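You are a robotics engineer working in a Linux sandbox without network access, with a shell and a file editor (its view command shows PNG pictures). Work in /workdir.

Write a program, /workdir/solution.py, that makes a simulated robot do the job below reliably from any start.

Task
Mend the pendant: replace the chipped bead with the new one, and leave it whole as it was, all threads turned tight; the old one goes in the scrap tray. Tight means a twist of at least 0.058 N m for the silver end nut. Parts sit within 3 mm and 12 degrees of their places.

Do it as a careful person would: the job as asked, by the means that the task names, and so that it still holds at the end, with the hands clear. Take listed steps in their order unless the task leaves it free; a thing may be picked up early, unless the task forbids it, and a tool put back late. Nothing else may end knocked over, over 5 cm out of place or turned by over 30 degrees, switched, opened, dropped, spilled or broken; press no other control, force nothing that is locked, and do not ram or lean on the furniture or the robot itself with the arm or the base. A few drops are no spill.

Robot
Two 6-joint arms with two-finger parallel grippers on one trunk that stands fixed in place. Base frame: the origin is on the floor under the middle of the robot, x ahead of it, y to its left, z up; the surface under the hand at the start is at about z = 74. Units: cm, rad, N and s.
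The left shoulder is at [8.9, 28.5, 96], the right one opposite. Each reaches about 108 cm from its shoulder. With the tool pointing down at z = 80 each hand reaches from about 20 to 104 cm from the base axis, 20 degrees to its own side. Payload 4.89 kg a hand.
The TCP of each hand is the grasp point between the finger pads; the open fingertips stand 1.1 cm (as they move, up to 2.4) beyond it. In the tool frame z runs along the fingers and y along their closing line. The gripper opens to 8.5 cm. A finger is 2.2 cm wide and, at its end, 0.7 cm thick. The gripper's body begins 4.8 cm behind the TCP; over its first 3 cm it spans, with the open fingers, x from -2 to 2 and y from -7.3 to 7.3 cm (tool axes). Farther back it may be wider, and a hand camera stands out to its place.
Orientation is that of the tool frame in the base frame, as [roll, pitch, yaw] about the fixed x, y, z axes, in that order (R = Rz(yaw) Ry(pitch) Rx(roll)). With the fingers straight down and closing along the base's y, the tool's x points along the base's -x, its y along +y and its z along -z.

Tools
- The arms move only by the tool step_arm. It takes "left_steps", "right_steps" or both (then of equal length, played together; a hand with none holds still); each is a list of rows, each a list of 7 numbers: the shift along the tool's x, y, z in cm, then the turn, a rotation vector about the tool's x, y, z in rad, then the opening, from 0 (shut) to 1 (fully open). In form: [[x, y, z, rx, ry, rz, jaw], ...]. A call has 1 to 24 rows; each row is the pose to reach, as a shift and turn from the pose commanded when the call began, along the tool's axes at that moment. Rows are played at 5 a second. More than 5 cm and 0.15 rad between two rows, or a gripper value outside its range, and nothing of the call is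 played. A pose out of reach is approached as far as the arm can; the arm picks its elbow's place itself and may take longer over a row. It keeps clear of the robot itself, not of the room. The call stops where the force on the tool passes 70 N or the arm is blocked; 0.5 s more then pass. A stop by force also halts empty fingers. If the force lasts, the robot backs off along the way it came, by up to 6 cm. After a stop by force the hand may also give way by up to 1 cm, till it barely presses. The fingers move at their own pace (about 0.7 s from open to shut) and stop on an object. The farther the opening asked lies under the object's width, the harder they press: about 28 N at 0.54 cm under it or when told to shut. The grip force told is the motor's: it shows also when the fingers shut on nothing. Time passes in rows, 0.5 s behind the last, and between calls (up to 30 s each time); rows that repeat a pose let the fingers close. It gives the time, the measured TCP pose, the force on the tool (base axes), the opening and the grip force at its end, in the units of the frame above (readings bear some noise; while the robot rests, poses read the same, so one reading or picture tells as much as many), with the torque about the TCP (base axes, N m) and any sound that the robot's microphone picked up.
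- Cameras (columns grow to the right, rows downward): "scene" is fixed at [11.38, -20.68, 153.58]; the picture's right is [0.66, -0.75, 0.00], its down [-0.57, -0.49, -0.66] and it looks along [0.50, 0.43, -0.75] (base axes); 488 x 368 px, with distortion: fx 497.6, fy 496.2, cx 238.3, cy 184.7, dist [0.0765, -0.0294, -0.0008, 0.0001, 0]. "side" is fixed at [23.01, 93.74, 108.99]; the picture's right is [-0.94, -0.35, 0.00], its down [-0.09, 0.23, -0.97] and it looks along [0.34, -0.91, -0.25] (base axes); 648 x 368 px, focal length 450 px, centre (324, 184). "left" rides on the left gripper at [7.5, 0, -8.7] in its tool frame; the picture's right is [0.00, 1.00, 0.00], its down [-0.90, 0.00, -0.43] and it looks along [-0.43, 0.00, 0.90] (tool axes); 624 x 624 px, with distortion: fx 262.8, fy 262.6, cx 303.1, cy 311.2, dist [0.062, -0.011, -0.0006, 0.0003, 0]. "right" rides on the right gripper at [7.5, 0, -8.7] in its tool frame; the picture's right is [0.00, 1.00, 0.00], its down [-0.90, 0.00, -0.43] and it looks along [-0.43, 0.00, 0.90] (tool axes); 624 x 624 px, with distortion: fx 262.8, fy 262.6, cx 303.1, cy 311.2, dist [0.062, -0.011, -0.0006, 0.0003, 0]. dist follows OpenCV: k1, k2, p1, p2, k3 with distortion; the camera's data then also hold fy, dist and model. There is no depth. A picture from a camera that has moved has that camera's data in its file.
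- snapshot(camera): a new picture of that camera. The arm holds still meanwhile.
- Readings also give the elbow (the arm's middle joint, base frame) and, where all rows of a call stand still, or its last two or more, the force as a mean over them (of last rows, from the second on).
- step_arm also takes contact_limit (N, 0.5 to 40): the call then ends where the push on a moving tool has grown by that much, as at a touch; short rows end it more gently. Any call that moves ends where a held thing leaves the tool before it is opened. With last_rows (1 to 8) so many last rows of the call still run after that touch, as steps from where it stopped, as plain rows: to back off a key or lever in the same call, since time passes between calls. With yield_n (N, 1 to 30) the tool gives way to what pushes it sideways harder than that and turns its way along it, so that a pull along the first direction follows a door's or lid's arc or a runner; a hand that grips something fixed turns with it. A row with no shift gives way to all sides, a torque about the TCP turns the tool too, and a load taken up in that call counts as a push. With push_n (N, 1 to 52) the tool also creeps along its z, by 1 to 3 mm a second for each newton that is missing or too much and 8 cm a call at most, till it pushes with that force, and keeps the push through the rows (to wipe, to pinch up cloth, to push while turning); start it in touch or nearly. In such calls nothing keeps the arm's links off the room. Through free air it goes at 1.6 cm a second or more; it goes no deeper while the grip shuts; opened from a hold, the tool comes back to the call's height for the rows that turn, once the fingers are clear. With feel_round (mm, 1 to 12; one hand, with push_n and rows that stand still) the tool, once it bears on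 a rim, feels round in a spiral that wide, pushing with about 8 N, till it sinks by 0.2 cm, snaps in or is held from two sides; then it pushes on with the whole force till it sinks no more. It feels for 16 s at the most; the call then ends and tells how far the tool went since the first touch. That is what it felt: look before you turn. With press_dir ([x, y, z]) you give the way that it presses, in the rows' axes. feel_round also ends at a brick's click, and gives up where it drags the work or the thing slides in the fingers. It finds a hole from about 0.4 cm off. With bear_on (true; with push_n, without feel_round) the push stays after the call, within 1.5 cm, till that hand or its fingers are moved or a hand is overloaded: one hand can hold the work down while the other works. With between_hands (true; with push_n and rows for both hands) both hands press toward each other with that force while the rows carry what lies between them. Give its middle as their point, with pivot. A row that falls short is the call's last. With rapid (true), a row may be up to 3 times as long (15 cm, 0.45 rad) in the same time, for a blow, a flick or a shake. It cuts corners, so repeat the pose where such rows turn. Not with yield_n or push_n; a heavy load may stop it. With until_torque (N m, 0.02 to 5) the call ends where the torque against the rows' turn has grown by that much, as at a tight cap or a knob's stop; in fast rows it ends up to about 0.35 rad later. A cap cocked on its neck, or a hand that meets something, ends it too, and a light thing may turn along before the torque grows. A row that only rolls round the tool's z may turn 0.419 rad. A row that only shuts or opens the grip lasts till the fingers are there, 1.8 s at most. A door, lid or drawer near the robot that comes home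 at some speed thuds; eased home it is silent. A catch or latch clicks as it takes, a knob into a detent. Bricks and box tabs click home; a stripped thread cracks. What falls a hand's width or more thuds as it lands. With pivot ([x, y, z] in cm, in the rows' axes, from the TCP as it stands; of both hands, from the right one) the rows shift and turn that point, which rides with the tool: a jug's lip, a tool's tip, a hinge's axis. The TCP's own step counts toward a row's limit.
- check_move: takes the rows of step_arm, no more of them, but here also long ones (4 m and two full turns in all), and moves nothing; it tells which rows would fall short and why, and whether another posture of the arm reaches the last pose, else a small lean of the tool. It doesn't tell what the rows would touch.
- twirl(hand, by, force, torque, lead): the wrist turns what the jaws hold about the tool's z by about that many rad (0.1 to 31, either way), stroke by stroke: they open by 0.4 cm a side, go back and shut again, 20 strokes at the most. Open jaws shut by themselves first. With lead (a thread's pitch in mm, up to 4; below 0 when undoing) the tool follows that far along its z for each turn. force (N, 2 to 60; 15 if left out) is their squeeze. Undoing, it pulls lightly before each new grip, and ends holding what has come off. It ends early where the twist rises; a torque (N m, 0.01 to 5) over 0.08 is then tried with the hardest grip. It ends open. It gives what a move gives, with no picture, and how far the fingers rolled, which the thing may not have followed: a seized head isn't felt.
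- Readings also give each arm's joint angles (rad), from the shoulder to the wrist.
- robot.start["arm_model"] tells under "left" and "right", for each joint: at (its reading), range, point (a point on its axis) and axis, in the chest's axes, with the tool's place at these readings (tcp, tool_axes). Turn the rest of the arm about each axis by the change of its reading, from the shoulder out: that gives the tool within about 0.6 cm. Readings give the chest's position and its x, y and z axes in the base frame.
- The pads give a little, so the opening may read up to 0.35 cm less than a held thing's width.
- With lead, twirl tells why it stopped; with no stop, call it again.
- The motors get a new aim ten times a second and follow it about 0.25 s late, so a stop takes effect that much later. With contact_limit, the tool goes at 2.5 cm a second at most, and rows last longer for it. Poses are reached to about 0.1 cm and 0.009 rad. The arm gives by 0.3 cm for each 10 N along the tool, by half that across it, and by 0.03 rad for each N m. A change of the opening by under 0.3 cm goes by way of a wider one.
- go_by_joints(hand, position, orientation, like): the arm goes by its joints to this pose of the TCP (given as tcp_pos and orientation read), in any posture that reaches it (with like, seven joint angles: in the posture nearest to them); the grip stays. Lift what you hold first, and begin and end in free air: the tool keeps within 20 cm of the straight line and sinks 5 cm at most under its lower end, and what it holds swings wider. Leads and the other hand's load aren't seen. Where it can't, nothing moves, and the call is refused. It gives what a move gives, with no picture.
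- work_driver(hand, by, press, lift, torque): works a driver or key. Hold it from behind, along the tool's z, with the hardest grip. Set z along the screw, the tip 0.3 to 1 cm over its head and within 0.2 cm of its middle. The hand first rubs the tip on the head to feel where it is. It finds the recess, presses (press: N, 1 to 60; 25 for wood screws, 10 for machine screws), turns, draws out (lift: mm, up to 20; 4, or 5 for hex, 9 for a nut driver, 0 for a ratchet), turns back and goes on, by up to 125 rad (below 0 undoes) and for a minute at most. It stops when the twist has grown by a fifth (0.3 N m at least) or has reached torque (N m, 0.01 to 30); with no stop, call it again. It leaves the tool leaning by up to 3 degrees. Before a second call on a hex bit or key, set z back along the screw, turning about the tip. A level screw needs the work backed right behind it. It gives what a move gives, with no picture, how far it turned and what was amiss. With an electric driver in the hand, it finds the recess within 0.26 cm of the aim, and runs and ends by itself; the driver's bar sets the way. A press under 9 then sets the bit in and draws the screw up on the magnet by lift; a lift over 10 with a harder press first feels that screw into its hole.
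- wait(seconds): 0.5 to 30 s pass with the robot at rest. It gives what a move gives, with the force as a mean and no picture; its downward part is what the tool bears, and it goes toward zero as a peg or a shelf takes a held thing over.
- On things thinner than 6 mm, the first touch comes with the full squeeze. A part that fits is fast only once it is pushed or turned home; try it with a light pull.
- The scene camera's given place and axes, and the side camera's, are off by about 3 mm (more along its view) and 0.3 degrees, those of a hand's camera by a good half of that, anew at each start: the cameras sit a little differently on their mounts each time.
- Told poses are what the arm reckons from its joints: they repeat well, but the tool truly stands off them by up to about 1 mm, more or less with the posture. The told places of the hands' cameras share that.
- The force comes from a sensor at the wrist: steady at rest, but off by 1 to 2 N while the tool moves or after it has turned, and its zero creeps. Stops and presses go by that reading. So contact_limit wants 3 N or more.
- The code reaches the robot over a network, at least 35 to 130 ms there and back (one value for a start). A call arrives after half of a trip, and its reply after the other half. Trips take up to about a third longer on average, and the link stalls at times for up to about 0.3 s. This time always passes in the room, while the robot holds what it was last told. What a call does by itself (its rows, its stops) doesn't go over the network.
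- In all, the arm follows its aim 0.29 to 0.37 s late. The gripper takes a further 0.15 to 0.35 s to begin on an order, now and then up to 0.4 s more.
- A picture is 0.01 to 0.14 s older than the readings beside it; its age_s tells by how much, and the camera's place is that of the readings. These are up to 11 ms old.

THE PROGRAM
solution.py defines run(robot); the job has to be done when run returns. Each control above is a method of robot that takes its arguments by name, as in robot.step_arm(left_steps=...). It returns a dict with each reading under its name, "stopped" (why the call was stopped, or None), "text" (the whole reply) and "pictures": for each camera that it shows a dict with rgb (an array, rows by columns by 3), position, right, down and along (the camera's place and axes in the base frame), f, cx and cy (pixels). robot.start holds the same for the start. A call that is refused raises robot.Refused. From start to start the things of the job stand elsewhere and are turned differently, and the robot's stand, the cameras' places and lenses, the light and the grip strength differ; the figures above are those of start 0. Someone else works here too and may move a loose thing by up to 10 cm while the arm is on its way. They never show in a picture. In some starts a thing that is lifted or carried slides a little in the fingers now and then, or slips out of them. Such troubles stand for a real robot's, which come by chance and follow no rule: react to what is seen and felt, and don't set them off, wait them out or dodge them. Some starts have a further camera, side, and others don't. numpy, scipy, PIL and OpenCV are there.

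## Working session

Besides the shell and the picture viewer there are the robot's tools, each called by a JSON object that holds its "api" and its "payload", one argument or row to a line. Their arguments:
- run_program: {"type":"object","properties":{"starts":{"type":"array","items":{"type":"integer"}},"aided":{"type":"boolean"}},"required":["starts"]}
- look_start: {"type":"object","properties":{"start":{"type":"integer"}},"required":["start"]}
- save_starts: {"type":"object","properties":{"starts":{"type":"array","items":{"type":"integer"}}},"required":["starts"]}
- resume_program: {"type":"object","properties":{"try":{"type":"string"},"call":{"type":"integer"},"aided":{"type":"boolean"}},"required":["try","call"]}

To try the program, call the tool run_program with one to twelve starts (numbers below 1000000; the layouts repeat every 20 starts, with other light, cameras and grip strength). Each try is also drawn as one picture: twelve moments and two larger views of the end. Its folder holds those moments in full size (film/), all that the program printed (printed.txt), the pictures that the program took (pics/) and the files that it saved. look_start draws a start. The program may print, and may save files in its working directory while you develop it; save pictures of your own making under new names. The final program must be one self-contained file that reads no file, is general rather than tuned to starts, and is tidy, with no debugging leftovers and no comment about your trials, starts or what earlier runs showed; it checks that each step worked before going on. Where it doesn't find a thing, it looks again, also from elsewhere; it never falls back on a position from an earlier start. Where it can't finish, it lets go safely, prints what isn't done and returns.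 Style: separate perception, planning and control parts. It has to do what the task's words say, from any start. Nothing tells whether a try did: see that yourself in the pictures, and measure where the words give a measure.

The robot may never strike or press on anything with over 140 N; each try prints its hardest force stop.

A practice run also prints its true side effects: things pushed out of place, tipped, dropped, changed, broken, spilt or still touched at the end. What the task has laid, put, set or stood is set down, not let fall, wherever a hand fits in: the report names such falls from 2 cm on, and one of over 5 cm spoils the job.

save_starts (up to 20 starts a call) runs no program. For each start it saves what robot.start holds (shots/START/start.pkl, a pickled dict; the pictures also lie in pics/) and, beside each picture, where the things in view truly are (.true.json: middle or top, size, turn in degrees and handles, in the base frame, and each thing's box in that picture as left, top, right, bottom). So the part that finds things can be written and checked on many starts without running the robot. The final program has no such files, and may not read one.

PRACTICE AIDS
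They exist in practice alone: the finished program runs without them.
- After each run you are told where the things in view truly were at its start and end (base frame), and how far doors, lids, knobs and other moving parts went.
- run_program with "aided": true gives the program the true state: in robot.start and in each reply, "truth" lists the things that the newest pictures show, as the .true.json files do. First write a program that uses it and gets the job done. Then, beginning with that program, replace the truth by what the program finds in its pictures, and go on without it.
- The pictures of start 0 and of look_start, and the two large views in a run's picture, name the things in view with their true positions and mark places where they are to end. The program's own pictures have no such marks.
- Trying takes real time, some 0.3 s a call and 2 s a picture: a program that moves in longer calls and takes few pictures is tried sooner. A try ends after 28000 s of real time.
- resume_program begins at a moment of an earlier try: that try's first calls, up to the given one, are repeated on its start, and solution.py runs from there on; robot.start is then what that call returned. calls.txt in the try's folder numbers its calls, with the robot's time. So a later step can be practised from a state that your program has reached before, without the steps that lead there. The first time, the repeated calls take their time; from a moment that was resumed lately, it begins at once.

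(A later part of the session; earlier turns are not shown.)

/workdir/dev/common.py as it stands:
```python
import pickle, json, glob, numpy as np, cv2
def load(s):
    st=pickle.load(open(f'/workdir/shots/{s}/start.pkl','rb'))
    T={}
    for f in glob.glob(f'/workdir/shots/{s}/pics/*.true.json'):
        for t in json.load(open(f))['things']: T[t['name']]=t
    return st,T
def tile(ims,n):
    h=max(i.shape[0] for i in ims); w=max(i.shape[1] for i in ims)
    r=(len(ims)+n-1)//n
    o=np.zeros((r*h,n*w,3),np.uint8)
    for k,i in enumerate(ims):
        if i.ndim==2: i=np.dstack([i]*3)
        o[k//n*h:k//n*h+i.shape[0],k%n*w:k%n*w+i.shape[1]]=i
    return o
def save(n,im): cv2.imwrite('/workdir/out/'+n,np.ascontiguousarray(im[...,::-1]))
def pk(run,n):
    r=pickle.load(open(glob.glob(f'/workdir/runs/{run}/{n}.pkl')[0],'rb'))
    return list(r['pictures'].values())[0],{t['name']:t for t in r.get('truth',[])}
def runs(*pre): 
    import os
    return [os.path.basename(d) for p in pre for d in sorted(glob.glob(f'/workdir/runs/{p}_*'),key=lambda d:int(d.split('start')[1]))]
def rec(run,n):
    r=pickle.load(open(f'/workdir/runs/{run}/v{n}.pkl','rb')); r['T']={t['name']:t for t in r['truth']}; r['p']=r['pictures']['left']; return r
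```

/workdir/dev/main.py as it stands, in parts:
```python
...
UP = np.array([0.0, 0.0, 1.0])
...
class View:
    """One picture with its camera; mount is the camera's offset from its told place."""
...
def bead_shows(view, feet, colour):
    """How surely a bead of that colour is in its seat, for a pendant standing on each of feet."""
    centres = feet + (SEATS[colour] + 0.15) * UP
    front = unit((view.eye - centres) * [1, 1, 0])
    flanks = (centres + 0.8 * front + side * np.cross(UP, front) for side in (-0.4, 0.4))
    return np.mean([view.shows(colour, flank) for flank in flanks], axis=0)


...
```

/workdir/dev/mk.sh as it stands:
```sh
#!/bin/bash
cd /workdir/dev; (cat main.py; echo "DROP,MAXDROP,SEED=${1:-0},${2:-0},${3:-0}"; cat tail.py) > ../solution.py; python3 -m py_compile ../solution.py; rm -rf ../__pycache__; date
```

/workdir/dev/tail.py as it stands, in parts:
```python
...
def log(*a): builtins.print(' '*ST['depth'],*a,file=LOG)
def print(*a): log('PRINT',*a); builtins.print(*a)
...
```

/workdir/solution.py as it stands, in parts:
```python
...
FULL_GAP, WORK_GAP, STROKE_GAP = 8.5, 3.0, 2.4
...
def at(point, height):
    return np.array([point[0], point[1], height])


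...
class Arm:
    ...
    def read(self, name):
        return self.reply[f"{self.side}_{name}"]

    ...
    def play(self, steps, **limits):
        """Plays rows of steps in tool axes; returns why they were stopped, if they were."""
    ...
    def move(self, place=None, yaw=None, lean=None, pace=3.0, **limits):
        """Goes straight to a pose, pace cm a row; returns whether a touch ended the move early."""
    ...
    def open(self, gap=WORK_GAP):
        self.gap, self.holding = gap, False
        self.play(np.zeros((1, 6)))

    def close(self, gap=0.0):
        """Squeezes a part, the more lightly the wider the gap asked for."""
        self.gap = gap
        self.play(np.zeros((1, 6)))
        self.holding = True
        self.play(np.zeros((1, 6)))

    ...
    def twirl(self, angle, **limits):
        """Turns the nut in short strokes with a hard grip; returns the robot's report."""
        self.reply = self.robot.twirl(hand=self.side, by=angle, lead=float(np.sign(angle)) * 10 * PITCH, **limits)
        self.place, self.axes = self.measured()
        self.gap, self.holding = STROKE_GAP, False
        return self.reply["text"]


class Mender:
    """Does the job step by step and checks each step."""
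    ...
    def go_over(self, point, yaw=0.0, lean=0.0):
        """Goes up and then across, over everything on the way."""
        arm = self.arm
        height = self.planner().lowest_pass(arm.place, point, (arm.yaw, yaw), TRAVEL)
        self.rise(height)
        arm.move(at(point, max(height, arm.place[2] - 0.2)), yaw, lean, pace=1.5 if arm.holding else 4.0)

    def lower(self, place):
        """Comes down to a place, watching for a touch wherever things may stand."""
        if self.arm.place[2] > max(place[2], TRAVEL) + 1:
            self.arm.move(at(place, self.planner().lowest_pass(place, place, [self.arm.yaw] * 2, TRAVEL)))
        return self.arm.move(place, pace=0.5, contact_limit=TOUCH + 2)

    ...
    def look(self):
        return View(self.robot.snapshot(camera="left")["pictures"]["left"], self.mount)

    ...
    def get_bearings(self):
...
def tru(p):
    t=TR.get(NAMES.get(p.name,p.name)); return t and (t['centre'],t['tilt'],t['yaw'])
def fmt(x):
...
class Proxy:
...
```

{"api": "run_program", "payload": {
  "starts": [37,22,24,25,33,31],
  "aided": true
}}

```text
start 37: the program ran to its end; ended at 567 s after 307 calls; force stops 0; side effects: none; picture: runs/018_start37/film.png
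truly, at the start (base frame, cm): red bead middle [51.0, 16.0, 78.5], turned -90.0 degrees; orange bead middle [51.0, 16.0, 79.8], turned -90.0 degrees; green bead middle [51.0, 16.0, 81.1], turned -90.0 degrees; new bead middle [57.9, 38.9, 74.6], turned 71.0 degrees; purple bead middle [51.0, 16.0, 83.7], turned -90.0 degrees; silver end nut middle [51.0, 16.0, 85.2], turned -90.0 degrees; chipped bead middle [51.0, 16.0, 82.4], turned -90.0 degrees; barp scrap top [50.0, -3.0, 74.4], turned -90.0 degrees; leaflet middle [68.7, 11.8, 87.3], turned -88.0 degrees; bead board middle [50.0, 33.0, 75.0], turned -90.0 degrees; scrap tray middle [50.0, -3.0, 75.1], turned -90.0 degrees; pendant bar middle [51.0, 16.0, 80.5], turned -90.0 degrees; red carnelian stone middle [53.0, 67.0, 74.8], turned -90.0 degrees; purple amethyst stone middle [45.0, 67.0, 74.7], turned -90.0 degrees; teal turquoise stone middle [59.0, 73.0, 74.7], turned -90.0 degrees; green malachite stone middle [47.0, 73.0, 74.6], turned -90.0 degrees
truly, at the end (base frame, cm): red bead middle [51.0, 16.1, 78.5], turned -88.0 degrees; orange bead middle [51.0, 16.1, 79.8], turned -88.0 degrees; green bead middle [51.0, 16.1, 81.1], turned -88.0 degrees; new bead middle [51.0, 16.1, 82.4], turned 82.0 degrees; purple bead middle [51.0, 16.1, 83.7], turned -66.0 degrees; silver end nut middle [51.0, 16.0, 85.2], turned 91.0 degrees; chipped bead middle [49.7, -2.9, 75.0], turned -87.0 degrees; barp scrap top [50.0, -3.0, 74.4], turned -90.0 degrees; leaflet middle [68.7, 11.8, 87.3], turned -88.0 degrees; bead board middle [50.0, 33.0, 75.0], turned -90.0 degrees; scrap tray middle [50.0, -3.0, 75.1], turned -90.0 degrees
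The end nut is not in the fingers; looking for it.
The pendant is mended and the chipped bead is in the scrap tray.
BREAK [ 40  30 -10 -20   0  10  10   0  40  10 -10 -20 -50 -60 -60 -60] 91.0

start 22: the program ran to its end; ended at 1050 s after 1885 calls; force stops 0; side effects: none; picture: runs/018_start22/film.png
truly, at the start (base frame, cm): red bead middle [41.0, 21.0, 78.5], turned -90.0 degrees; orange bead middle [41.0, 21.0, 79.8], turned -90.0 degrees; green bead middle [41.0, 21.0, 81.1], turned -90.0 degrees; new bead middle [48.2, 16.9, 74.6], turned 81.0 degrees; purple bead middle [41.0, 21.0, 83.7], turned -90.0 degrees; silver end nut middle [41.0, 21.0, 85.2], turned -90.0 degrees; chipped bead middle [41.0, 21.0, 82.4], turned -90.0 degrees; barp scrap top [40.0, 2.0, 74.4], turned -90.0 degrees; leaflet middle [62.8, 16.0, 87.3], turned -91.0 degrees; bead board middle [40.0, 38.0, 75.0], turned -90.0 degrees; scrap tray middle [40.0, 2.0, 75.1], turned -90.0 degrees; red carnelian stone middle [43.0, 72.0, 74.8], turned -90.0 degrees; purple amethyst stone middle [35.0, 72.0, 74.7], turned -90.0 degrees; silver wire spool middle [82.0, -10.0, 75.3], turned 90.0 degrees; teal turquoise stone middle [49.0, 78.0, 74.7], turned -90.0 degrees; green malachite stone middle [37.0, 78.0, 74.6], turned -90.0 degrees
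truly, at the end (base frame, cm): red bead middle [41.0, 21.0, 78.5], turned -87.0 degrees; orange bead middle [41.0, 21.0, 79.8], turned -87.0 degrees; green bead middle [41.0, 21.0, 81.1], turned -87.0 degrees; new bead middle [41.0, 21.1, 82.4], turned 80.0 degrees; purple bead middle [41.0, 21.1, 83.7], turned -61.0 degrees; silver end nut middle [41.0, 21.0, 85.2], turned 38.0 degrees; chipped bead middle [39.9, 2.1, 75.0], turned -88.0 degrees; barp scrap top [40.0, 2.0, 74.4], turned -90.0 degrees; bead board middle [40.0, 38.0, 75.0], turned -90.0 degrees; leaflet middle [62.8, 16.0, 87.3], turned -91.0 degrees; scrap tray middle [40.0, 2.0, 75.1], turned -90.0 degrees
The end nut is not in the fingers; looking for it.
The end nut is not in the fingers; looking for it.
The end nut is not in the fingers; looking for it.
The new bead is not in the fingers; looking for it.
The end nut is not in the fingers; looking for it.
The end nut is not in the fingers; looking for it.
The pendant is mended and the chipped bead is in the scrap tray.
BREAK [  0 -10 -20 -80 -80 -80 -70 -60 -70 -60 -70 -70 -50 -70 -70 -60] 38.0

start 24: the program ran to its end; ended at 307 s after 175 calls; force stops 0; side effects: barp chipped was dropped, not set down; picture: runs/018_start24/film.png
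truly, at the start (base frame, cm): red bead middle [46.0, 1.0, 78.5], turned -90.0 degrees; orange bead middle [46.0, 1.0, 79.8], turned -90.0 degrees; green bead middle [46.0, 1.0, 81.1], turned -90.0 degrees; new bead middle [51.8, 11.3, 74.6], turned 2.0 degrees; purple bead middle [46.0, 1.0, 83.7], turned -90.0 degrees; silver end nut middle [46.0, 1.0, 85.2], turned -90.0 degrees; chipped bead middle [46.0, 1.0, 82.4], turned -90.0 degrees; barp scrap top [51.4, -7.3, 74.4], turned 17.0 degrees; scrap tray middle [51.4, -7.3, 75.1], turned 17.0 degrees; bead board middle [45.0, 18.0, 75.0], turned -90.0 degrees; pendant bar middle [46.0, 1.0, 80.5], turned -90.0 degrees; leaflet middle [76.2, 0.2, 87.3], turned -110.0 degrees; ring mandrel middle [85.0, 40.0, 82.6], turned -90.0 degrees; red carnelian stone middle [48.0, 52.0, 74.8], turned -90.0 degrees; teal turquoise stone middle [54.0, 58.0, 74.7], turned -90.0 degrees; silver wire spool middle [87.0, -30.0, 75.3], turned 90.0 degrees
truly, at the end (base frame, cm): red bead middle [46.0, 1.0, 78.5], turned -88.0 degrees; orange bead middle [46.0, 1.0, 79.8], turned -88.0 degrees; green bead middle [46.0, 1.0, 81.1], turned -88.0 degrees; new bead middle [36.0, -2.9, 74.6], turned -17.0 degrees; purple bead middle [35.8, 9.1, 74.6], turned -88.0 degrees; silver end nut middle [35.8, 3.1, 74.8], turned -47.0 degrees; chipped bead middle [50.3, -5.3, 75.3], turned -156.0 degrees; barp scrap top [51.4, -7.3, 74.4], turned 17.0 degrees; pendant bar middle [46.0, 1.0, 80.5], turned -89.0 degrees; scrap tray middle [51.4, -7.3, 75.1], turned 17.0 degrees; bead board middle [45.0, 18.0, 75.0], turned -90.0 degrees
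The chipped bead is not in the fingers; looking for it.
The new bead is not in the fingers; looking for it.
Stopped: the pendant is not upright in its stand. Not done: thread the new bead; thread the purple bead; screw the end nut on tight; see that the chipped bead is still in the tray.

start 25: the program ran to its end; ended at 602 s after 322 calls; force stops 0; side effects: none; picture: runs/018_start25/film.png
truly, at the start (base frame, cm): red bead middle [51.0, 6.0, 78.5], turned -90.0 degrees; orange bead middle [51.0, 6.0, 79.8], turned -90.0 degrees; green bead middle [51.0, 6.0, 81.1], turned -90.0 degrees; new bead middle [56.0, 17.7, 74.6], turned -148.0 degrees; purple bead middle [51.0, 6.0, 83.7], turned -90.0 degrees; silver end nut middle [51.0, 6.0, 85.2], turned -90.0 degrees; chipped bead middle [51.0, 6.0, 82.4], turned -90.0 degrees; barp scrap top [48.8, -3.2, 74.4], turned -21.0 degrees; bead board middle [50.0, 23.0, 75.0], turned -90.0 degrees; scrap tray middle [48.8, -3.2, 75.1], turned -21.0 degrees; leaflet middle [81.5, 16.3, 87.3], turned -103.0 degrees; red carnelian stone middle [53.0, 57.0, 74.8], turned -90.0 degrees; purple amethyst stone middle [45.0, 57.0, 74.7], turned -90.0 degrees
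truly, at the end (base frame, cm): red bead middle [51.0, 6.0, 78.5], turned -88.0 degrees; orange bead middle [51.0, 6.0, 79.8], turned -87.0 degrees; green bead middle [51.0, 6.0, 81.1], turned -88.0 degrees; new bead middle [51.0, 6.0, 82.4], turned -145.0 degrees; purple bead middle [51.0, 6.0, 83.7], turned -62.0 degrees; silver end nut middle [51.0, 6.0, 85.2], turned 93.0 degrees; chipped bead middle [48.7, -3.2, 75.0], turned -42.0 degrees; barp scrap top [48.8, -3.2, 74.4], turned -21.0 degrees; scrap tray middle [48.8, -3.2, 75.1], turned -21.0 degrees; bead board middle [50.0, 23.0, 75.0], turned -90.0 degrees; leaflet middle [81.5, 16.3, 87.3], turned -103.0 degrees
The purple bead is not in the fingers; looking for it.
The pendant is mended and the chipped bead is in the scrap tray.
BREAK [-10 -10 -40 -60 -70 -80 -70 -70 -80 -70 -70 -60 -60 -70 -50 -60] 93.0

start 33: the program ran to its end; ended at 807 s after 500 calls; force stops 0; side effects: none; picture: runs/018_start33/film.png
truly, at the start (base frame, cm): red bead middle [46.0, 6.0, 78.5], turned -90.0 degrees; orange bead middle [46.0, 6.0, 79.8], turned -90.0 degrees; green bead middle [46.0, 6.0, 81.1], turned -90.0 degrees; new bead middle [35.9, 27.3, 74.6], turned 31.0 degrees; purple bead middle [46.0, 6.0, 83.7], turned -90.0 degrees; silver end nut middle [46.0, 6.0, 85.2], turned -90.0 degrees; chipped bead middle [46.0, 6.0, 82.4], turned -90.0 degrees; barp scrap top [45.0, -13.0, 74.4], turned -90.0 degrees; leaflet middle [66.9, 8.5, 87.3], turned -103.0 degrees; bead board middle [45.0, 23.0, 75.0], turned -90.0 degrees; scrap tray middle [45.0, -13.0, 75.1], turned -90.0 degrees
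truly, at the end (base frame, cm): red bead middle [46.0, 6.0, 78.5], turned -88.0 degrees; orange bead middle [46.0, 6.0, 79.8], turned -88.0 degrees; green bead middle [46.0, 6.0, 81.1], turned -88.0 degrees; new bead middle [46.0, 6.0, 82.4], turned 79.0 degrees; purple bead middle [46.0, 6.0, 83.7], turned -69.0 degrees; silver end nut middle [46.0, 6.0, 85.2], turned -60.0 degrees; chipped bead middle [45.0, -13.1, 75.0], turned 178.0 degrees; barp scrap top [45.0, -13.0, 74.4], turned -90.0 degrees; leaflet middle [66.9, 8.5, 87.3], turned -103.0 degrees; bead board middle [45.0, 23.0, 75.0], turned -90.0 degrees; scrap tray middle [45.0, -13.0, 75.1], turned -90.0 degrees
The end nut is not in the fingers; looking for it.
The chipped bead is not in the fingers; looking for it.
The new bead is not in the fingers; looking for it.
The end nut is not in the fingers; looking for it.
The pendant is mended and the chipped bead is in the scrap tray.
BREAK [ 40  40  60 -30 -50 -60 -50 -50 -60 -50 -50 -40 -70 -50 -70 -70] -60.0

start 31: the program ran to its end; ended at 532 s after 304 calls; force stops 0; side effects: none; picture: runs/018_start31/film.png
truly, at the start (base frame, cm): red bead middle [46.0, 11.0, 78.5], turned -90.0 degrees; orange bead middle [46.0, 11.0, 79.8], turned -90.0 degrees; green bead middle [46.0, 11.0, 81.1], turned -90.0 degrees; new bead middle [50.6, 28.5, 74.6], turned 158.0 degrees; purple bead middle [46.0, 11.0, 83.7], turned -90.0 degrees; silver end nut middle [46.0, 11.0, 85.2], turned -90.0 degrees; chipped bead middle [46.0, 11.0, 82.4], turned -90.0 degrees; barp scrap top [45.4, 1.1, 74.4], turned -19.0 degrees; leaflet middle [63.1, 6.5, 87.3], turned -90.0 degrees; scrap tray middle [45.4, 1.1, 75.1], turned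 -19.0 degrees; ring mandrel middle [85.0, 50.0, 82.6], turned -90.0 degrees; bead board middle [45.0, 28.0, 75.0], turned -90.0 degrees; red carnelian stone middle [48.0, 62.0, 74.8], turned -90.0 degrees; teal turquoise stone middle [54.0, 68.0, 74.7], turned -90.0 degrees; silver wire spool middle [87.0, -20.0, 75.3], turned 90.0 degrees
truly, at the end (base frame, cm): red bead middle [46.0, 11.0, 78.5], turned -88.0 degrees; orange bead middle [46.0, 11.0, 79.8], turned -88.0 degrees; green bead middle [46.0, 11.0, 81.1], turned -88.0 degrees; new bead middle [59.6, 32.7, 74.6], turned 155.0 degrees; purple bead middle [36.0, 19.0, 74.6], turned -70.0 degrees; silver end nut middle [36.0, 13.0, 74.8], turned -55.0 degrees; chipped bead middle [45.3, 1.2, 75.0], turned -25.0 degrees; barp scrap top [45.4, 1.1, 74.4], turned -19.0 degrees; bead board middle [45.0, 28.0, 75.0], turned -90.0 degrees; leaflet middle [63.2, 6.5, 87.3], turned -90.0 degrees; pendant bar middle [46.0, 11.0, 80.5], turned -88.0 degrees; ring mandrel middle [85.0, 50.0, 82.6], turned -90.0 degrees; red carnelian stone middle [48.0, 62.0, 74.8], turned -90.0 degrees
The end nut is not in the fingers; looking for it.
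Stopped: the new bead cannot be picked up. Not done: thread the new bead; thread the purple bead; screw the end nut on tight; see that the chipped bead is still in the tray.
```

```bash
cd /workdir/runs; cat > ../dev/lg.sh <<'E'
#!/bin/bash
# lg.sh run from to [regex]
awk -v a=$2 -v b=$3 '{if($1+0>0)t=$1+0; if(t>=a&&t<=b)print}' /workdir/runs/$1/log.txt | grep -v -E "PRINT|after_slip" | grep -E "${4:-.}" | sed -E 's/ op .*//; s/ +/ /g; s/\[0\. 0\. 1\.\]/UP/g; s/, / /g' | cut -c1-210
E
chmod +x ../dev/lg.sh; echo == 24; ../dev/lg.sh 018_start24 195 310; echo == 31; ../dev/lg.sh 018_start31 250 370
```

```text
== 24
 201 take_off ( <chipped bead ([46.1 1.0 87.6] 0 -88.0)>) -> None @ [46.04 1.06 89.46]
 INJECT drop at [51.19 -7.28 89.5 ]
 207 scrap ( <chipped bead ([50.3 -5.3 75.3] 90 -156.0)>) -> EXC Slipped() @ [51.16 -7.28 89.51]
 210 is_in_tray ( <chipped bead ([50.3 -5.3 75.3] 90 -156.0)>) -> True @ [51.16 -7.28 89.51]
 211 is_in_tray ( <chipped bead ([50.3 -5.3 75.3] 90 -156.0)>) -> True @ [51.41 -7.27 89.5]
 211 scrap ( <chipped bead ([50.3 -5.3 75.3] 90 -156.0)>) -> True @ [51.41 -7.27 89.5]
 223 fit_part ((V15 V16) <new bead ([51.8 11.3 74.6] 0 2.0)> [51.85 11.36 74.65]) -> (0.53 ([51.85 11.36 74.65] UP)) @ [51.86 11.34 80.44]
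 231 feel ( [51.85 11.36 76.52] 0.30) -> False @ [51.85 11.37 76.57]
 233 pick ( <new bead ([51.8 11.4 74.7] 0 1.0)> (0.00 0 0) (V15 V16)) -> True @ [51.85 11.37 76.56]
 INJECT drop at [51.85 11.37 89.5 ]
 240 thread ( <new bead ([51.8 11.3 74.6] 0 -17.0)>) -> EXC Slipped() @ [51.82 11.35 89.47]
 261 likely_places ( <new bead ([51.8 11.3 74.6] 0 -17.0)> (V18 V19 V20 V21)) -> ([52.02 11.31 74.8 ] [50.02 -5.44 75.8 ]) @ [49.77 -7.0 103.99]
 275 fit_part ((V22 V23) <new bead ([51.8 11.3 74.6] 0 -17.0)> [52.02 11.31 74.8 ]) -> (0.54 ([51.82 11.39 74.65] UP)) @ [52.02 11.33 80.62]
 284 feel ( [51.82 11.39 76.52] 0.30) -> False @ [51.84 11.38 76.54]
 286 pick ( <new bead ([51.8 11.4 74.7] 0 -17.0)> (0.00 0 0) (V22 V23)) -> True @ [51.83 11.39 76.54]
 292 thread ( <new bead ([46.0 1.0 89.7] 0 -17.0)>) -> EXC Stuck('the pendant is not upright in its stand') @ [46.06 1.04 91.56]
 TOUCH 302.7 [36.07 -2.91 76.53] [0.3 -0.3 -0.2]
 END {'red bead': ([46.0 1.0 78.5] 0 -88.0) 'orange bead': ([46.0 1.0 79.8] 0 -88.0) 'green bead': ([46.0 1.0 81.1] 0 -88.0) 'new bead': ([36.0 -2.9 74.6] 0 -17.0) 'purple bead': ([35.8 9.1 74.6] 0 -88.0) 'silv
== 31
 258 feel ( [35.93 12.95 75.82]) -> True @ [35.96 12.93 76.51]
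 260 put_down ( <end nut ([36.0 13.0 74.8] 0 -55.0)> [35.93 12.95 74. ] UP (0.00 0 0)) -> True @ [35.95 12.94 80.5]
 260 park ( <end nut ([36.0 13.0 74.8] 0 -55.0)>) -> True @ [35.95 12.94 80.5]
 269 take_off ( <purple bead ([46.1 11.0 87.6] 0 -87.0)>) -> None @ [45.95 10.99 89.49]
 282 feel ( [35.93 18.95 75.82]) -> True @ [35.93 18.94 76.52]
 285 put_down ( <purple bead ([36.0 19.0 74.6] 0 -70.0)> [35.93 18.95 74. ] UP (0.00 0.00 0.00)) -> True @ [35.88 18.98 80.54]
 285 park ( <purple bead ([36.0 19.0 74.6] 0 -70.0)>) -> True @ [35.88 18.98 80.54]
 296 take_off ( <chipped bead ([46.0 11.0 87.7] 0 -88.0)>) -> None @ [45.93 10.91 89.49]
 INJECT drop at [45.27 1.08 84.59]
 309 feel ( [45.26 1.08 76.22]) -> True @ [45.29 1.09 77.66]
 312 put_down ( <chipped bead ([45.3 1.2 75.0] 0 -25.0)> [45.26 1.08 74.4 ] UP (1.00 0.00 0.00)) -> True @ [45.25 1.1 81.64]
 316 is_in_tray ( <chipped bead ([45.3 1.2 75.0] 0 -25.0)>) -> True @ [45.23 1.11 89.51]
 316 scrap ( <chipped bead ([45.3 1.2 75.0] 0 -25.0)>) -> True @ [45.23 1.11 89.51]
 326 fit_part ((V29 V30) <new bead ([59.6 32.7 74.6] 0 155.0)> [59.63 32.6 74.65]) -> (0.48 ([59.78 32.62 74.65] UP)) @ [59.68 32.55 97.04]
 340 feel ( [59.6 32.64 76.52] 0.30) -> True @ [59.63 32.61 79.26]
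 341 pick ( <new bead ([59.6 32.7 74.6] 0 155.0)> (-1.60 0 0) (V29 V30)) -> False @ [59.66 32.6 79.48]
 353 fit_part ((V32 V33) <new bead ([59.6 32.7 74.6] 0 155.0)> [59.6 32.64 74.65]) -> (0.47 ([59.7 32.67 74.65] UP)) @ [59.64 32.62 96.95]
 367 feel ( [59.58 32.63 76.52] 0.30) -> True @ [59.56 32.61 79.15]
 368 pick ( <new bead ([59.6 32.7 74.6] 0 155.0)> (-1.60 0 0) (V32 V33)) -> False @ [59.56 32.64 79.29]
```

```bash
cd /workdir/runs; for s in 37 22 25 33; do grep END 018_start$s/log.txt | grep -o "'silver end nut': ([^)]*)"; grep "twirl ( 8" 018_start$s/log.txt | cut -c1-150; grep -m1 "take_off" 018_start$s/log.txt | grep -o "op.*"; done; ../dev/lg.sh 018_start33 0 900 "INJECT|NOTE|EXC"; cd ../dev; python3 - <<'E'
from common import *
ims=[cv2.resize(rec('018_start31',n)['p']['rgb'],(420,420),interpolation=cv2.INTER_AREA) for n in (3,30,31)]
save('a.png',tile(ims,3))
print(rec('018_start31',31)['T']['leaflet'])
E
```

```text
'silver end nut': ([51.0, 16.0, 85.2], 0, 85.0)
  513 twirl ( 8.00) -> fingers rolled: 4.695 / strokes: 4 / stopped: the twist at the wrist rose to the torque asked for @ [51.04, 16.08, 86.92] op 2.
op 1.47 23.8
'silver end nut': ([41.0, 21.0, 85.2], 0, 18.0)
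  999 twirl ( 8.00) -> fingers rolled: 4.52 / strokes: 4 / stopped: the twist at the wrist rose to the torque asked for @ [40.98, 21.04, 86.93] op 2.2
op 1.44 29.4
'silver end nut': ([51.0, 6.0, 85.2], 0, 73.0)
  548 twirl ( 8.00) -> fingers rolled: 3.578 / strokes: 4 / stopped: the twist at the wrist rose to the torque asked for @ [51.06, 6.08, 86.96] op 2.2
op 1.49 39.8
'silver end nut': ([46.0, 6.0, 85.2], 0, -80.0)
  758 twirl ( 8.00) -> fingers rolled: 4.136 / strokes: 4 / stopped: the twist at the wrist rose to the torque asked for @ [46.02, 6.11, 86.89] op 2.2
op 1.47 24.7
 INJECT drop at [43.55 6.55 89.5 ]
 184 park ( <end nut ([31.7 8.0 74.7] 90 -120.0)>) -> EXC Slipped() @ [36.08 8.09 89.51]
 INJECT drop at [45.9 3.13 89.5 ]
 292 scrap ( <chipped bead ([46.3 -7.0 74.6] 0 -72.0)>) -> EXC Slipped() @ [45.12 -12.91 89.47]
 INJECT drop at [42.22 33.74 80.83]
 391 thread ( <new bead ([42.1 33.8 74.6] 0 46.0)>) -> EXC Slipped() @ [42.2 33.74 89.52]
 NOTE 562.6 heard: thud [34.66 8.61 89.49] [0.6 -0.6 -0.3]
 565 screw_on ( <end nut ([34.6 7.4 74.7] 90 179.0)>) -> EXC Slipped() @ [34.67 8.6 89.49]
{'name': 'leaflet', 'centre': [63.1, 6.5, 87.3], 'size': [42.0, 19.3, 26.5], 'yaw': -90.0, 'tilt': 0, 'foot_top_z': [74.0, 100.5]}
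```

View /workdir/out/a.png

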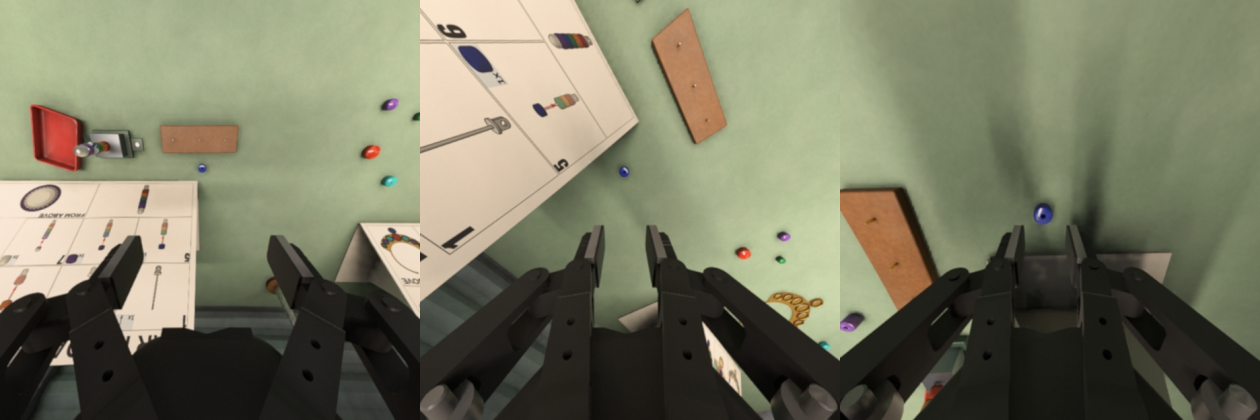

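```bash
cd /workdir/dev; python3 - <<'E'
from common import *
np.set_printoptions(precision=2,suppress=True)
for s in (0,5):
    st,T=load(s); m=st['arm_model']['left']
    J=m['joints'] if 'joints' in m else m
    print(st['chest position'],st['left_tcp_pos'],{k:v for k,v in m.items() if k!='joints'})
    for j in J: print(j['at'],np.array(j['point'])-m['tcp'],j['axis'])
import glob
f=sorted(glob.glob('/workdir/runs/018_start31/film/*')); print([x[-14:] for x in f])
save('a.png',tile([cv2.imread(x)[...,::-1] for x in f[7:9]],2))
E
```

```text
[0.0, -0.01, 96.0] [55.8, 38.94, 102.82] {'at': [-0.21031, 0.01326, 0.0, 1.85459, 1.86803, 1.57115, -0.21014], 'range': [[-2.96706, 2.96706], [-1.65806, 1.95477], [0.0, 0.0], [0.03491, 2.86234], [-1.15192, 4.76475], [-2.96706, 2.96706], [-3.05433, 3.05433]], 'point': [[6.0, 42.0, 0.0], [8.88, 28.5, 0.0], [8.88, 28.5, 0.0], [6.7, 41.43, 42.5], [43.36, 49.26, 31.02], [46.01, 36.84, 31.02], [55.79, 38.93, 21.02]], 'axis': [[0.0, 0.0, -1.0], [-0.2088, 0.978, 0.0], [0.0, 0.0, 0.0], [-0.2088, 0.978, 0.0], [0.2088, -0.978, 0.0], [0.978, 0.2088, 0.0001], [0.0, -0.0004, 1.0]], 'slides': [False, False, False, False, False, False, False], 'tcp': [55.79, 38.94, 6.81], 'tool_axes': [[-1.0, -0.0002, 0.0], [-0.0002, 1.0, 0.0004], [0.0, 0.0004, -1.0]]}Traceback (most recent call last):
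  File "<stdin>", line 7, in <module>
TypeError: string indices must be integers, not 'str'
```

View /workdir/out/a.png

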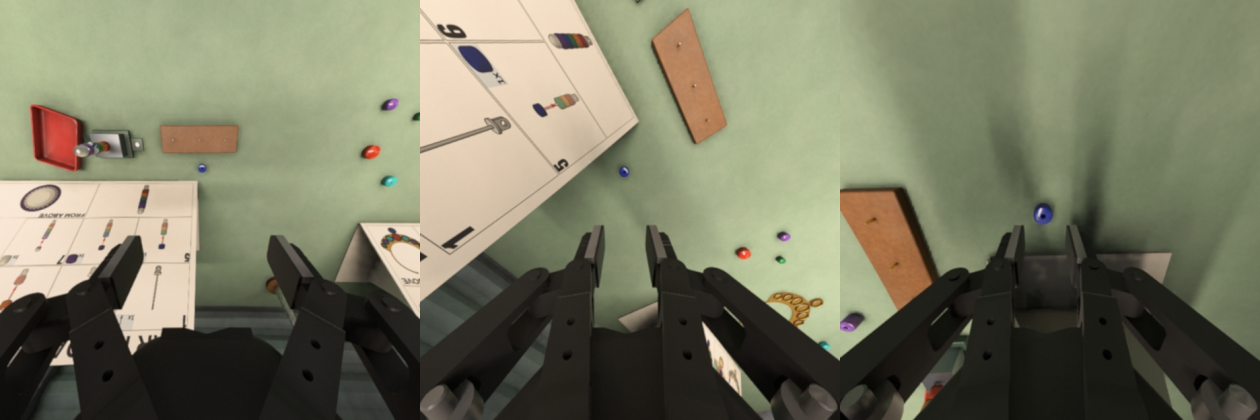

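```bash
cd /workdir/dev; cat > x19.py <<'E'

def run(robot):
    robot=Proxy(robot); M=Mender(robot); A=M.arm; M.get_bearings()
    M.go_over(M.foot); A.gap=WORK_GAP; M.lower(at(M.foot,M.nut.seat))
    def yaw(): M.look(); return int(tru(M.nut)[2])
    def home(): A.open(STROKE_GAP); A.move(at(M.foot,M.nut.seat),0.,0.)
    def loop(steps):
        home(); A.close(); out=[]
        for d in steps:
            A.play(np.array([[0,0,0,0,0,d]]*3)); out.append(int(round(100*A.read('ft_torque')[2])))
        f=A.read('finger_force'); A.open(STROKE_GAP); A.play(np.zeros((3,6)))
        builtins.print('LOOP',steps[-1],*out,'| open',A.read('ft_torque')[2],'yaw',yaw(),'F',f)
    for k in (dict(force=45,torque=.09),dict(force=45,torque=.09),dict(force=60,torque=.13),dict(force=60,torque=.2)):
        home(); A.twirl(-2.0,force=60); y0=yaw(); home(); t=fmt(A.twirl(8.0,**k)); builtins.print(k['torque'],y0,'->',yaw(),t[16:22],t[-30:])
    loop([0]+[-.07]*18); loop([0]+[.07]*22)
E
./mk.sh; cat x19.py >> ../solution.py
```

```text
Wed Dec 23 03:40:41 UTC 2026
```

{"api": "run_program", "payload": {
  "starts": [25,37],
  "aided": true
}}

```text
start 25: the program ran to its end; ended at 322 s after 120 calls; force stops 0; side effects: none; picture: runs/019_start25/film.png
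truly, at the start (base frame, cm): red bead middle [51.0, 6.0, 78.5], turned -90.0 degrees; orange bead middle [51.0, 6.0, 79.8], turned -90.0 degrees; green bead middle [51.0, 6.0, 81.1], turned -90.0 degrees; new bead middle [56.0, 17.7, 74.6], turned -148.0 degrees; purple bead middle [51.0, 6.0, 83.7], turned -90.0 degrees; silver end nut middle [51.0, 6.0, 85.2], turned -90.0 degrees; chipped bead middle [51.0, 6.0, 82.4], turned -90.0 degrees; barp scrap top [48.8, -3.2, 74.4], turned -21.0 degrees; bead board middle [50.0, 23.0, 75.0], turned -90.0 degrees; scrap tray middle [48.8, -3.2, 75.1], turned -21.0 degrees; leaflet middle [81.5, 16.3, 87.3], turned -103.0 degrees; red carnelian stone middle [53.0, 57.0, 74.8], turned -90.0 degrees; purple amethyst stone middle [45.0, 57.0, 74.7], turned -90.0 degrees
truly, at the end (base frame, cm): red bead middle [51.0, 6.0, 78.5], turned -92.0 degrees; orange bead middle [51.0, 6.0, 79.8], turned -92.0 degrees; green bead middle [51.0, 6.0, 81.1], turned -92.0 degrees; new bead middle [56.0, 17.7, 74.6], turned -148.0 degrees; purple bead middle [51.0, 6.0, 83.7], turned -92.0 degrees; silver end nut middle [51.0, 6.0, 85.2], turned 161.0 degrees; chipped bead middle [51.0, 6.0, 82.4], turned -92.0 degrees; barp scrap top [48.8, -3.2, 74.4], turned -21.0 degrees; scrap tray middle [48.8, -3.2, 75.1], turned -21.0 degrees; bead board middle [50.0, 23.0, 75.0], turned -90.0 degrees; leaflet middle [81.5, 16.3, 87.3], turned -103.0 degrees
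0.09 24 -> -121 2.286  t rose to the torque asked for
0.09 -7 -> -136 1.868  t rose to the torque asked for
0.13 -29 -> -165 2.129  t rose to the torque asked for
0.2 -68 -> 161 3.56 / t rose to the torque asked for
LOOP -0.07 -2 -7 -13 -8 -7 -8 -16 -23 -24 -22 -22 -18 -15 -9 -5 -9 -15 -20 -24 | open -0.03 yaw 171 F 40.2
LOOP 0.07 -1 -2 2 3 12 17 22 19 18 14 9 5 0 7 11 19 22 21 18 14 9 4 2 | open -0.01 yaw 161 F 39.5

start 37: the program ran to its end; ended at 333 s after 120 calls; force stops 0; side effects: none; picture: runs/019_start37/film.png
truly, at the start (base frame, cm): red bead middle [51.0, 16.0, 78.5], turned -90.0 degrees; orange bead middle [51.0, 16.0, 79.8], turned -90.0 degrees; green bead middle [51.0, 16.0, 81.1], turned -90.0 degrees; new bead middle [57.9, 38.9, 74.6], turned 71.0 degrees; purple bead middle [51.0, 16.0, 83.7], turned -90.0 degrees; silver end nut middle [51.0, 16.0, 85.2], turned -90.0 degrees; chipped bead middle [51.0, 16.0, 82.4], turned -90.0 degrees; barp scrap top [50.0, -3.0, 74.4], turned -90.0 degrees; leaflet middle [68.7, 11.8, 87.3], turned -88.0 degrees; bead board middle [50.0, 33.0, 75.0], turned -90.0 degrees; scrap tray middle [50.0, -3.0, 75.1], turned -90.0 degrees; pendant bar middle [51.0, 16.0, 80.5], turned -90.0 degrees; red carnelian stone middle [53.0, 67.0, 74.8], turned -90.0 degrees; purple amethyst stone middle [45.0, 67.0, 74.7], turned -90.0 degrees; teal turquoise stone middle [59.0, 73.0, 74.7], turned -90.0 degrees; green malachite stone middle [47.0, 73.0, 74.6], turned -90.0 degrees
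truly, at the end (base frame, cm): red bead middle [51.0, 16.0, 78.5], turned -92.0 degrees; orange bead middle [51.0, 16.0, 79.8], turned -92.0 degrees; green bead middle [51.0, 16.0, 81.1], turned -92.0 degrees; new bead middle [57.9, 38.9, 74.6], turned 71.0 degrees; purple bead middle [51.0, 16.0, 83.7], turned -92.0 degrees; silver end nut middle [51.0, 16.0, 85.2], turned -160.0 degrees; chipped bead middle [51.0, 16.0, 82.4], turned -92.0 degrees; barp scrap top [50.0, -3.0, 74.4], turned -90.0 degrees; leaflet middle [68.7, 11.8, 87.3], turned -88.0 degrees; bead board middle [50.0, 33.0, 75.0], turned -90.0 degrees; scrap tray middle [50.0, -3.0, 75.1], turned -90.0 degrees
0.09 24 -> -119 2.251  t rose to the torque asked for
0.09 -4 -> -126 1.763  t rose to the torque asked for
0.13 -31 -> -157 3.944  t rose to the torque asked for
0.2 -109 -> -160 7.994  ers rolled: 7.994 / strokes: 4
LOOP -0.07 2 0 -9 -6 -3 -1 -4 -12 -15 -14 -13 -11 -8 -3 -4 -4 -10 -12 -16 | open -0.02 yaw -151 F 23.6
LOOP 0.07 1 2 3 6 10 15 15 12 8 10 5 4 6 9 14 17 14 12 10 9 4 1 8 | open 0.02 yaw -160 F 23.6
```

```bash
cd /workdir/dev; ./lg.sh 018_start22 0 1000 "INJECT|NOTE|EXC|pick|stand_up|put_down|REJECT|TOUCH" | cut -c1-170; python3 - <<'E'
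from common import *
from main import *
import os
for r in runs('018'):
    out=[]
    for n in range(1,200):
        if not os.path.exists(f'/workdir/runs/{r}/v{n}.pkl'): break
        x=rec(r,n)
        if 'look_at_rod' in x['by'] or 'unscrew' in x['by']:
            v=View(x['p'],x['mount']); out.append(('U' if 'unscrew' in x['by'] else '')+''.join('%d'%min(9,10*bead_shows(v,x['foot'],c)) for c in ("red", "orange", "green")))
    print(r,*out)
E
grep -h offset_in ../runs/018*/log.txt | grep -o "<[a-z]* \|-> [-0-9.]*" | tr '\n' ' '
```

```text
 NOTE 146.6 heard: thud / stopped in row 22 (left hand): the held thing left the tool; the commanded pose is now the measured one [31.47 22.62 89.46] [-0.4 2.2 0.4]
 149 park ( <end nut ([32.2 24.2 74.7] 90 21.0)>) -> EXC Slipped() @ [31.48 22.62 89.45]
 201 pick ( <end nut ([32.2 24.2 74.7] 90 23.0)> (-1.18 0 0) (V15 V16)) -> True @ [32.22 24.33 76.48]
 236 put_down ( <end nut ([28.1 5.0 74.7] 90 1.0)> [28.02 5.04 74. ] [ 0.38 -0.92 0. ] (-1.57 0 0)) -> EXC Slipped() @ [28.05 5.05 77.83]
 236 park ( <end nut ([28.1 5.0 74.7] 90 1.0)>) -> EXC Slipped() @ [28.05 5.05 77.83]
 290 pick ( <end nut ([28.1 4.9 74.7] 91 2.0)> (-1.57 0 0) (V23 V24)) -> True @ [28.15 5.05 76.56]
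 INJECT drop at [28.14 5.06 89.5 ]
 313 park ( <end nut ([30.5 5.0 74.7] 90 180.0)>) -> EXC Slipped() @ [28.1 5.1 89.45]
 368 pick ( <end nut ([30.5 5.0 74.7] 90 -179.0)> (-1.57 0 0) (V30 V31)) -> True @ [30.49 5.11 76.52]
 405 put_down ( <end nut ([28.0 6.4 74.7] 90 -180.0)> [28.02 6.54 74. ] [-0. -1. 0.] (-1.57 0 0)) -> True @ [27.98 6.55 80.48]
 431 put_down ( <purple bead ([31.1 23.0 74.6] 0 -87.0)> [31.02 23.04 74. ] UP (0.00 0.00 0.00)) -> True @ [31.02 23.02 80.53]
 456 put_down ( <chipped bead ([39.9 2.1 75.0] 0 -88.0)> [39.9 2.04 74.4 ] UP (0.00 0.00 0.00)) -> True @ [39.88 2.02 80.92]
 479 pick ( <new bead ([48.2 16.9 74.7] 0 82.0)> (0.20 0 0) (V37 V38)) -> True @ [48.2 16.92 76.53]
 INJECT drop at [48.22 16.92 79.41]
 485 thread ( <new bead ([48.2 16.9 74.6] 0 91.0)>) -> EXC Slipped() @ [48.28 16.85 89.46]
 528 pick ( <new bead ([48.2 16.9 74.7] 0 91.0)> (0.20 0 0) (V44 V45)) -> True @ [48.28 16.89 76.51]
 570 pick ( <purple bead ([31.1 23.1 74.7] 0 -87.0)> (0.00 0 0) (V49 V50)) -> True @ [31.19 23.03 76.54]
 615 pick ( <end nut ([28.1 6.4 74.8] 90 180.0)> (1.57 0.60 0.55) (V54 V55)) -> True @ [28.09 5.79 76.74]
 625 stand_up ( <end nut ([28.1 6.9 74.8] 0 155.0)> (1.57 0.60 0.55) (V54 V55)) -> None @ [28.07 10.4 80.05]
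 653 pick ( <end nut ([28.1 7.0 74.9] 0 155.0)> (0.00 0 0) (V57 V58)) -> True @ [28.18 6.98 76.47]
 NOTE 658.4 heard: thud thud [40.96 21.04 89.54] [-0.2 -1.9 -1.2]
 660 screw_on ( <end nut ([26.2 16.4 74.7] 90 106.0)>) -> EXC Slipped() @ [40.95 21.03 89.54]
 713 pick ( <end nut ([26.2 16.5 74.7] 90 105.0)> (0.26 0 0) (V65 V66)) -> True @ [26.25 16.47 76.52]
 INJECT drop at [26.91 12.18 89.5 ]
 740 screw_on ( <end nut ([26.8 12.5 74.7] 90 100.0)>) -> EXC Slipped() @ [27.99 4.97 89.52]
 784 pick ( <end nut ([26.8 12.6 74.7] 90 97.0)> (0.13 0 0) (V72 V73)) -> True @ [26.85 12.54 76.57]
 819 put_down ( <end nut ([28.0 6.6 74.7] 90 -179.0)> [28.02 6.54 74. ] [0.99 0.13 0. ] (1.57 0 0)) -> True @ [27.98 6.59 80.49]
 853 pick ( <end nut ([28.0 6.6 74.7] 90 -179.0)> (-1.57 0.60 0.55) (V76 V77)) -> True @ [27.98 7.3 76.71]
 864 stand_up ( <end nut ([28.0 6.1 74.8] 0 -107.0)> (-1.57 0.60 0.55) (V76 V77)) -> None @ [28.0 2.71 80.0]
 888 pick ( <end nut ([28.0 6.2 74.8] 0 -107.0)> (0.00 0 0) (V79 V80)) -> True @ [28.13 6.14 76.53]
018_start22 U999 696 897 797 695 786 796
018_start24 U998 474
018_start25 U998 786 796 796 695 686
018_start31 U998
018_start33 U998 696 796 786 797 797
018_start37 U999 998 998 797 998 898 898
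<new  -> -0.02 <purple  -> 0.06 <end  -> 0.00 <new  -> 0.06 <purple  -> 0.06 <end  -> -0.04 <new  -> 0.04 <purple  -> 0.04 <end  -> 0.08 <new  -> -0.04 <purple  -> -0.02 <end  -> 0.04 
```

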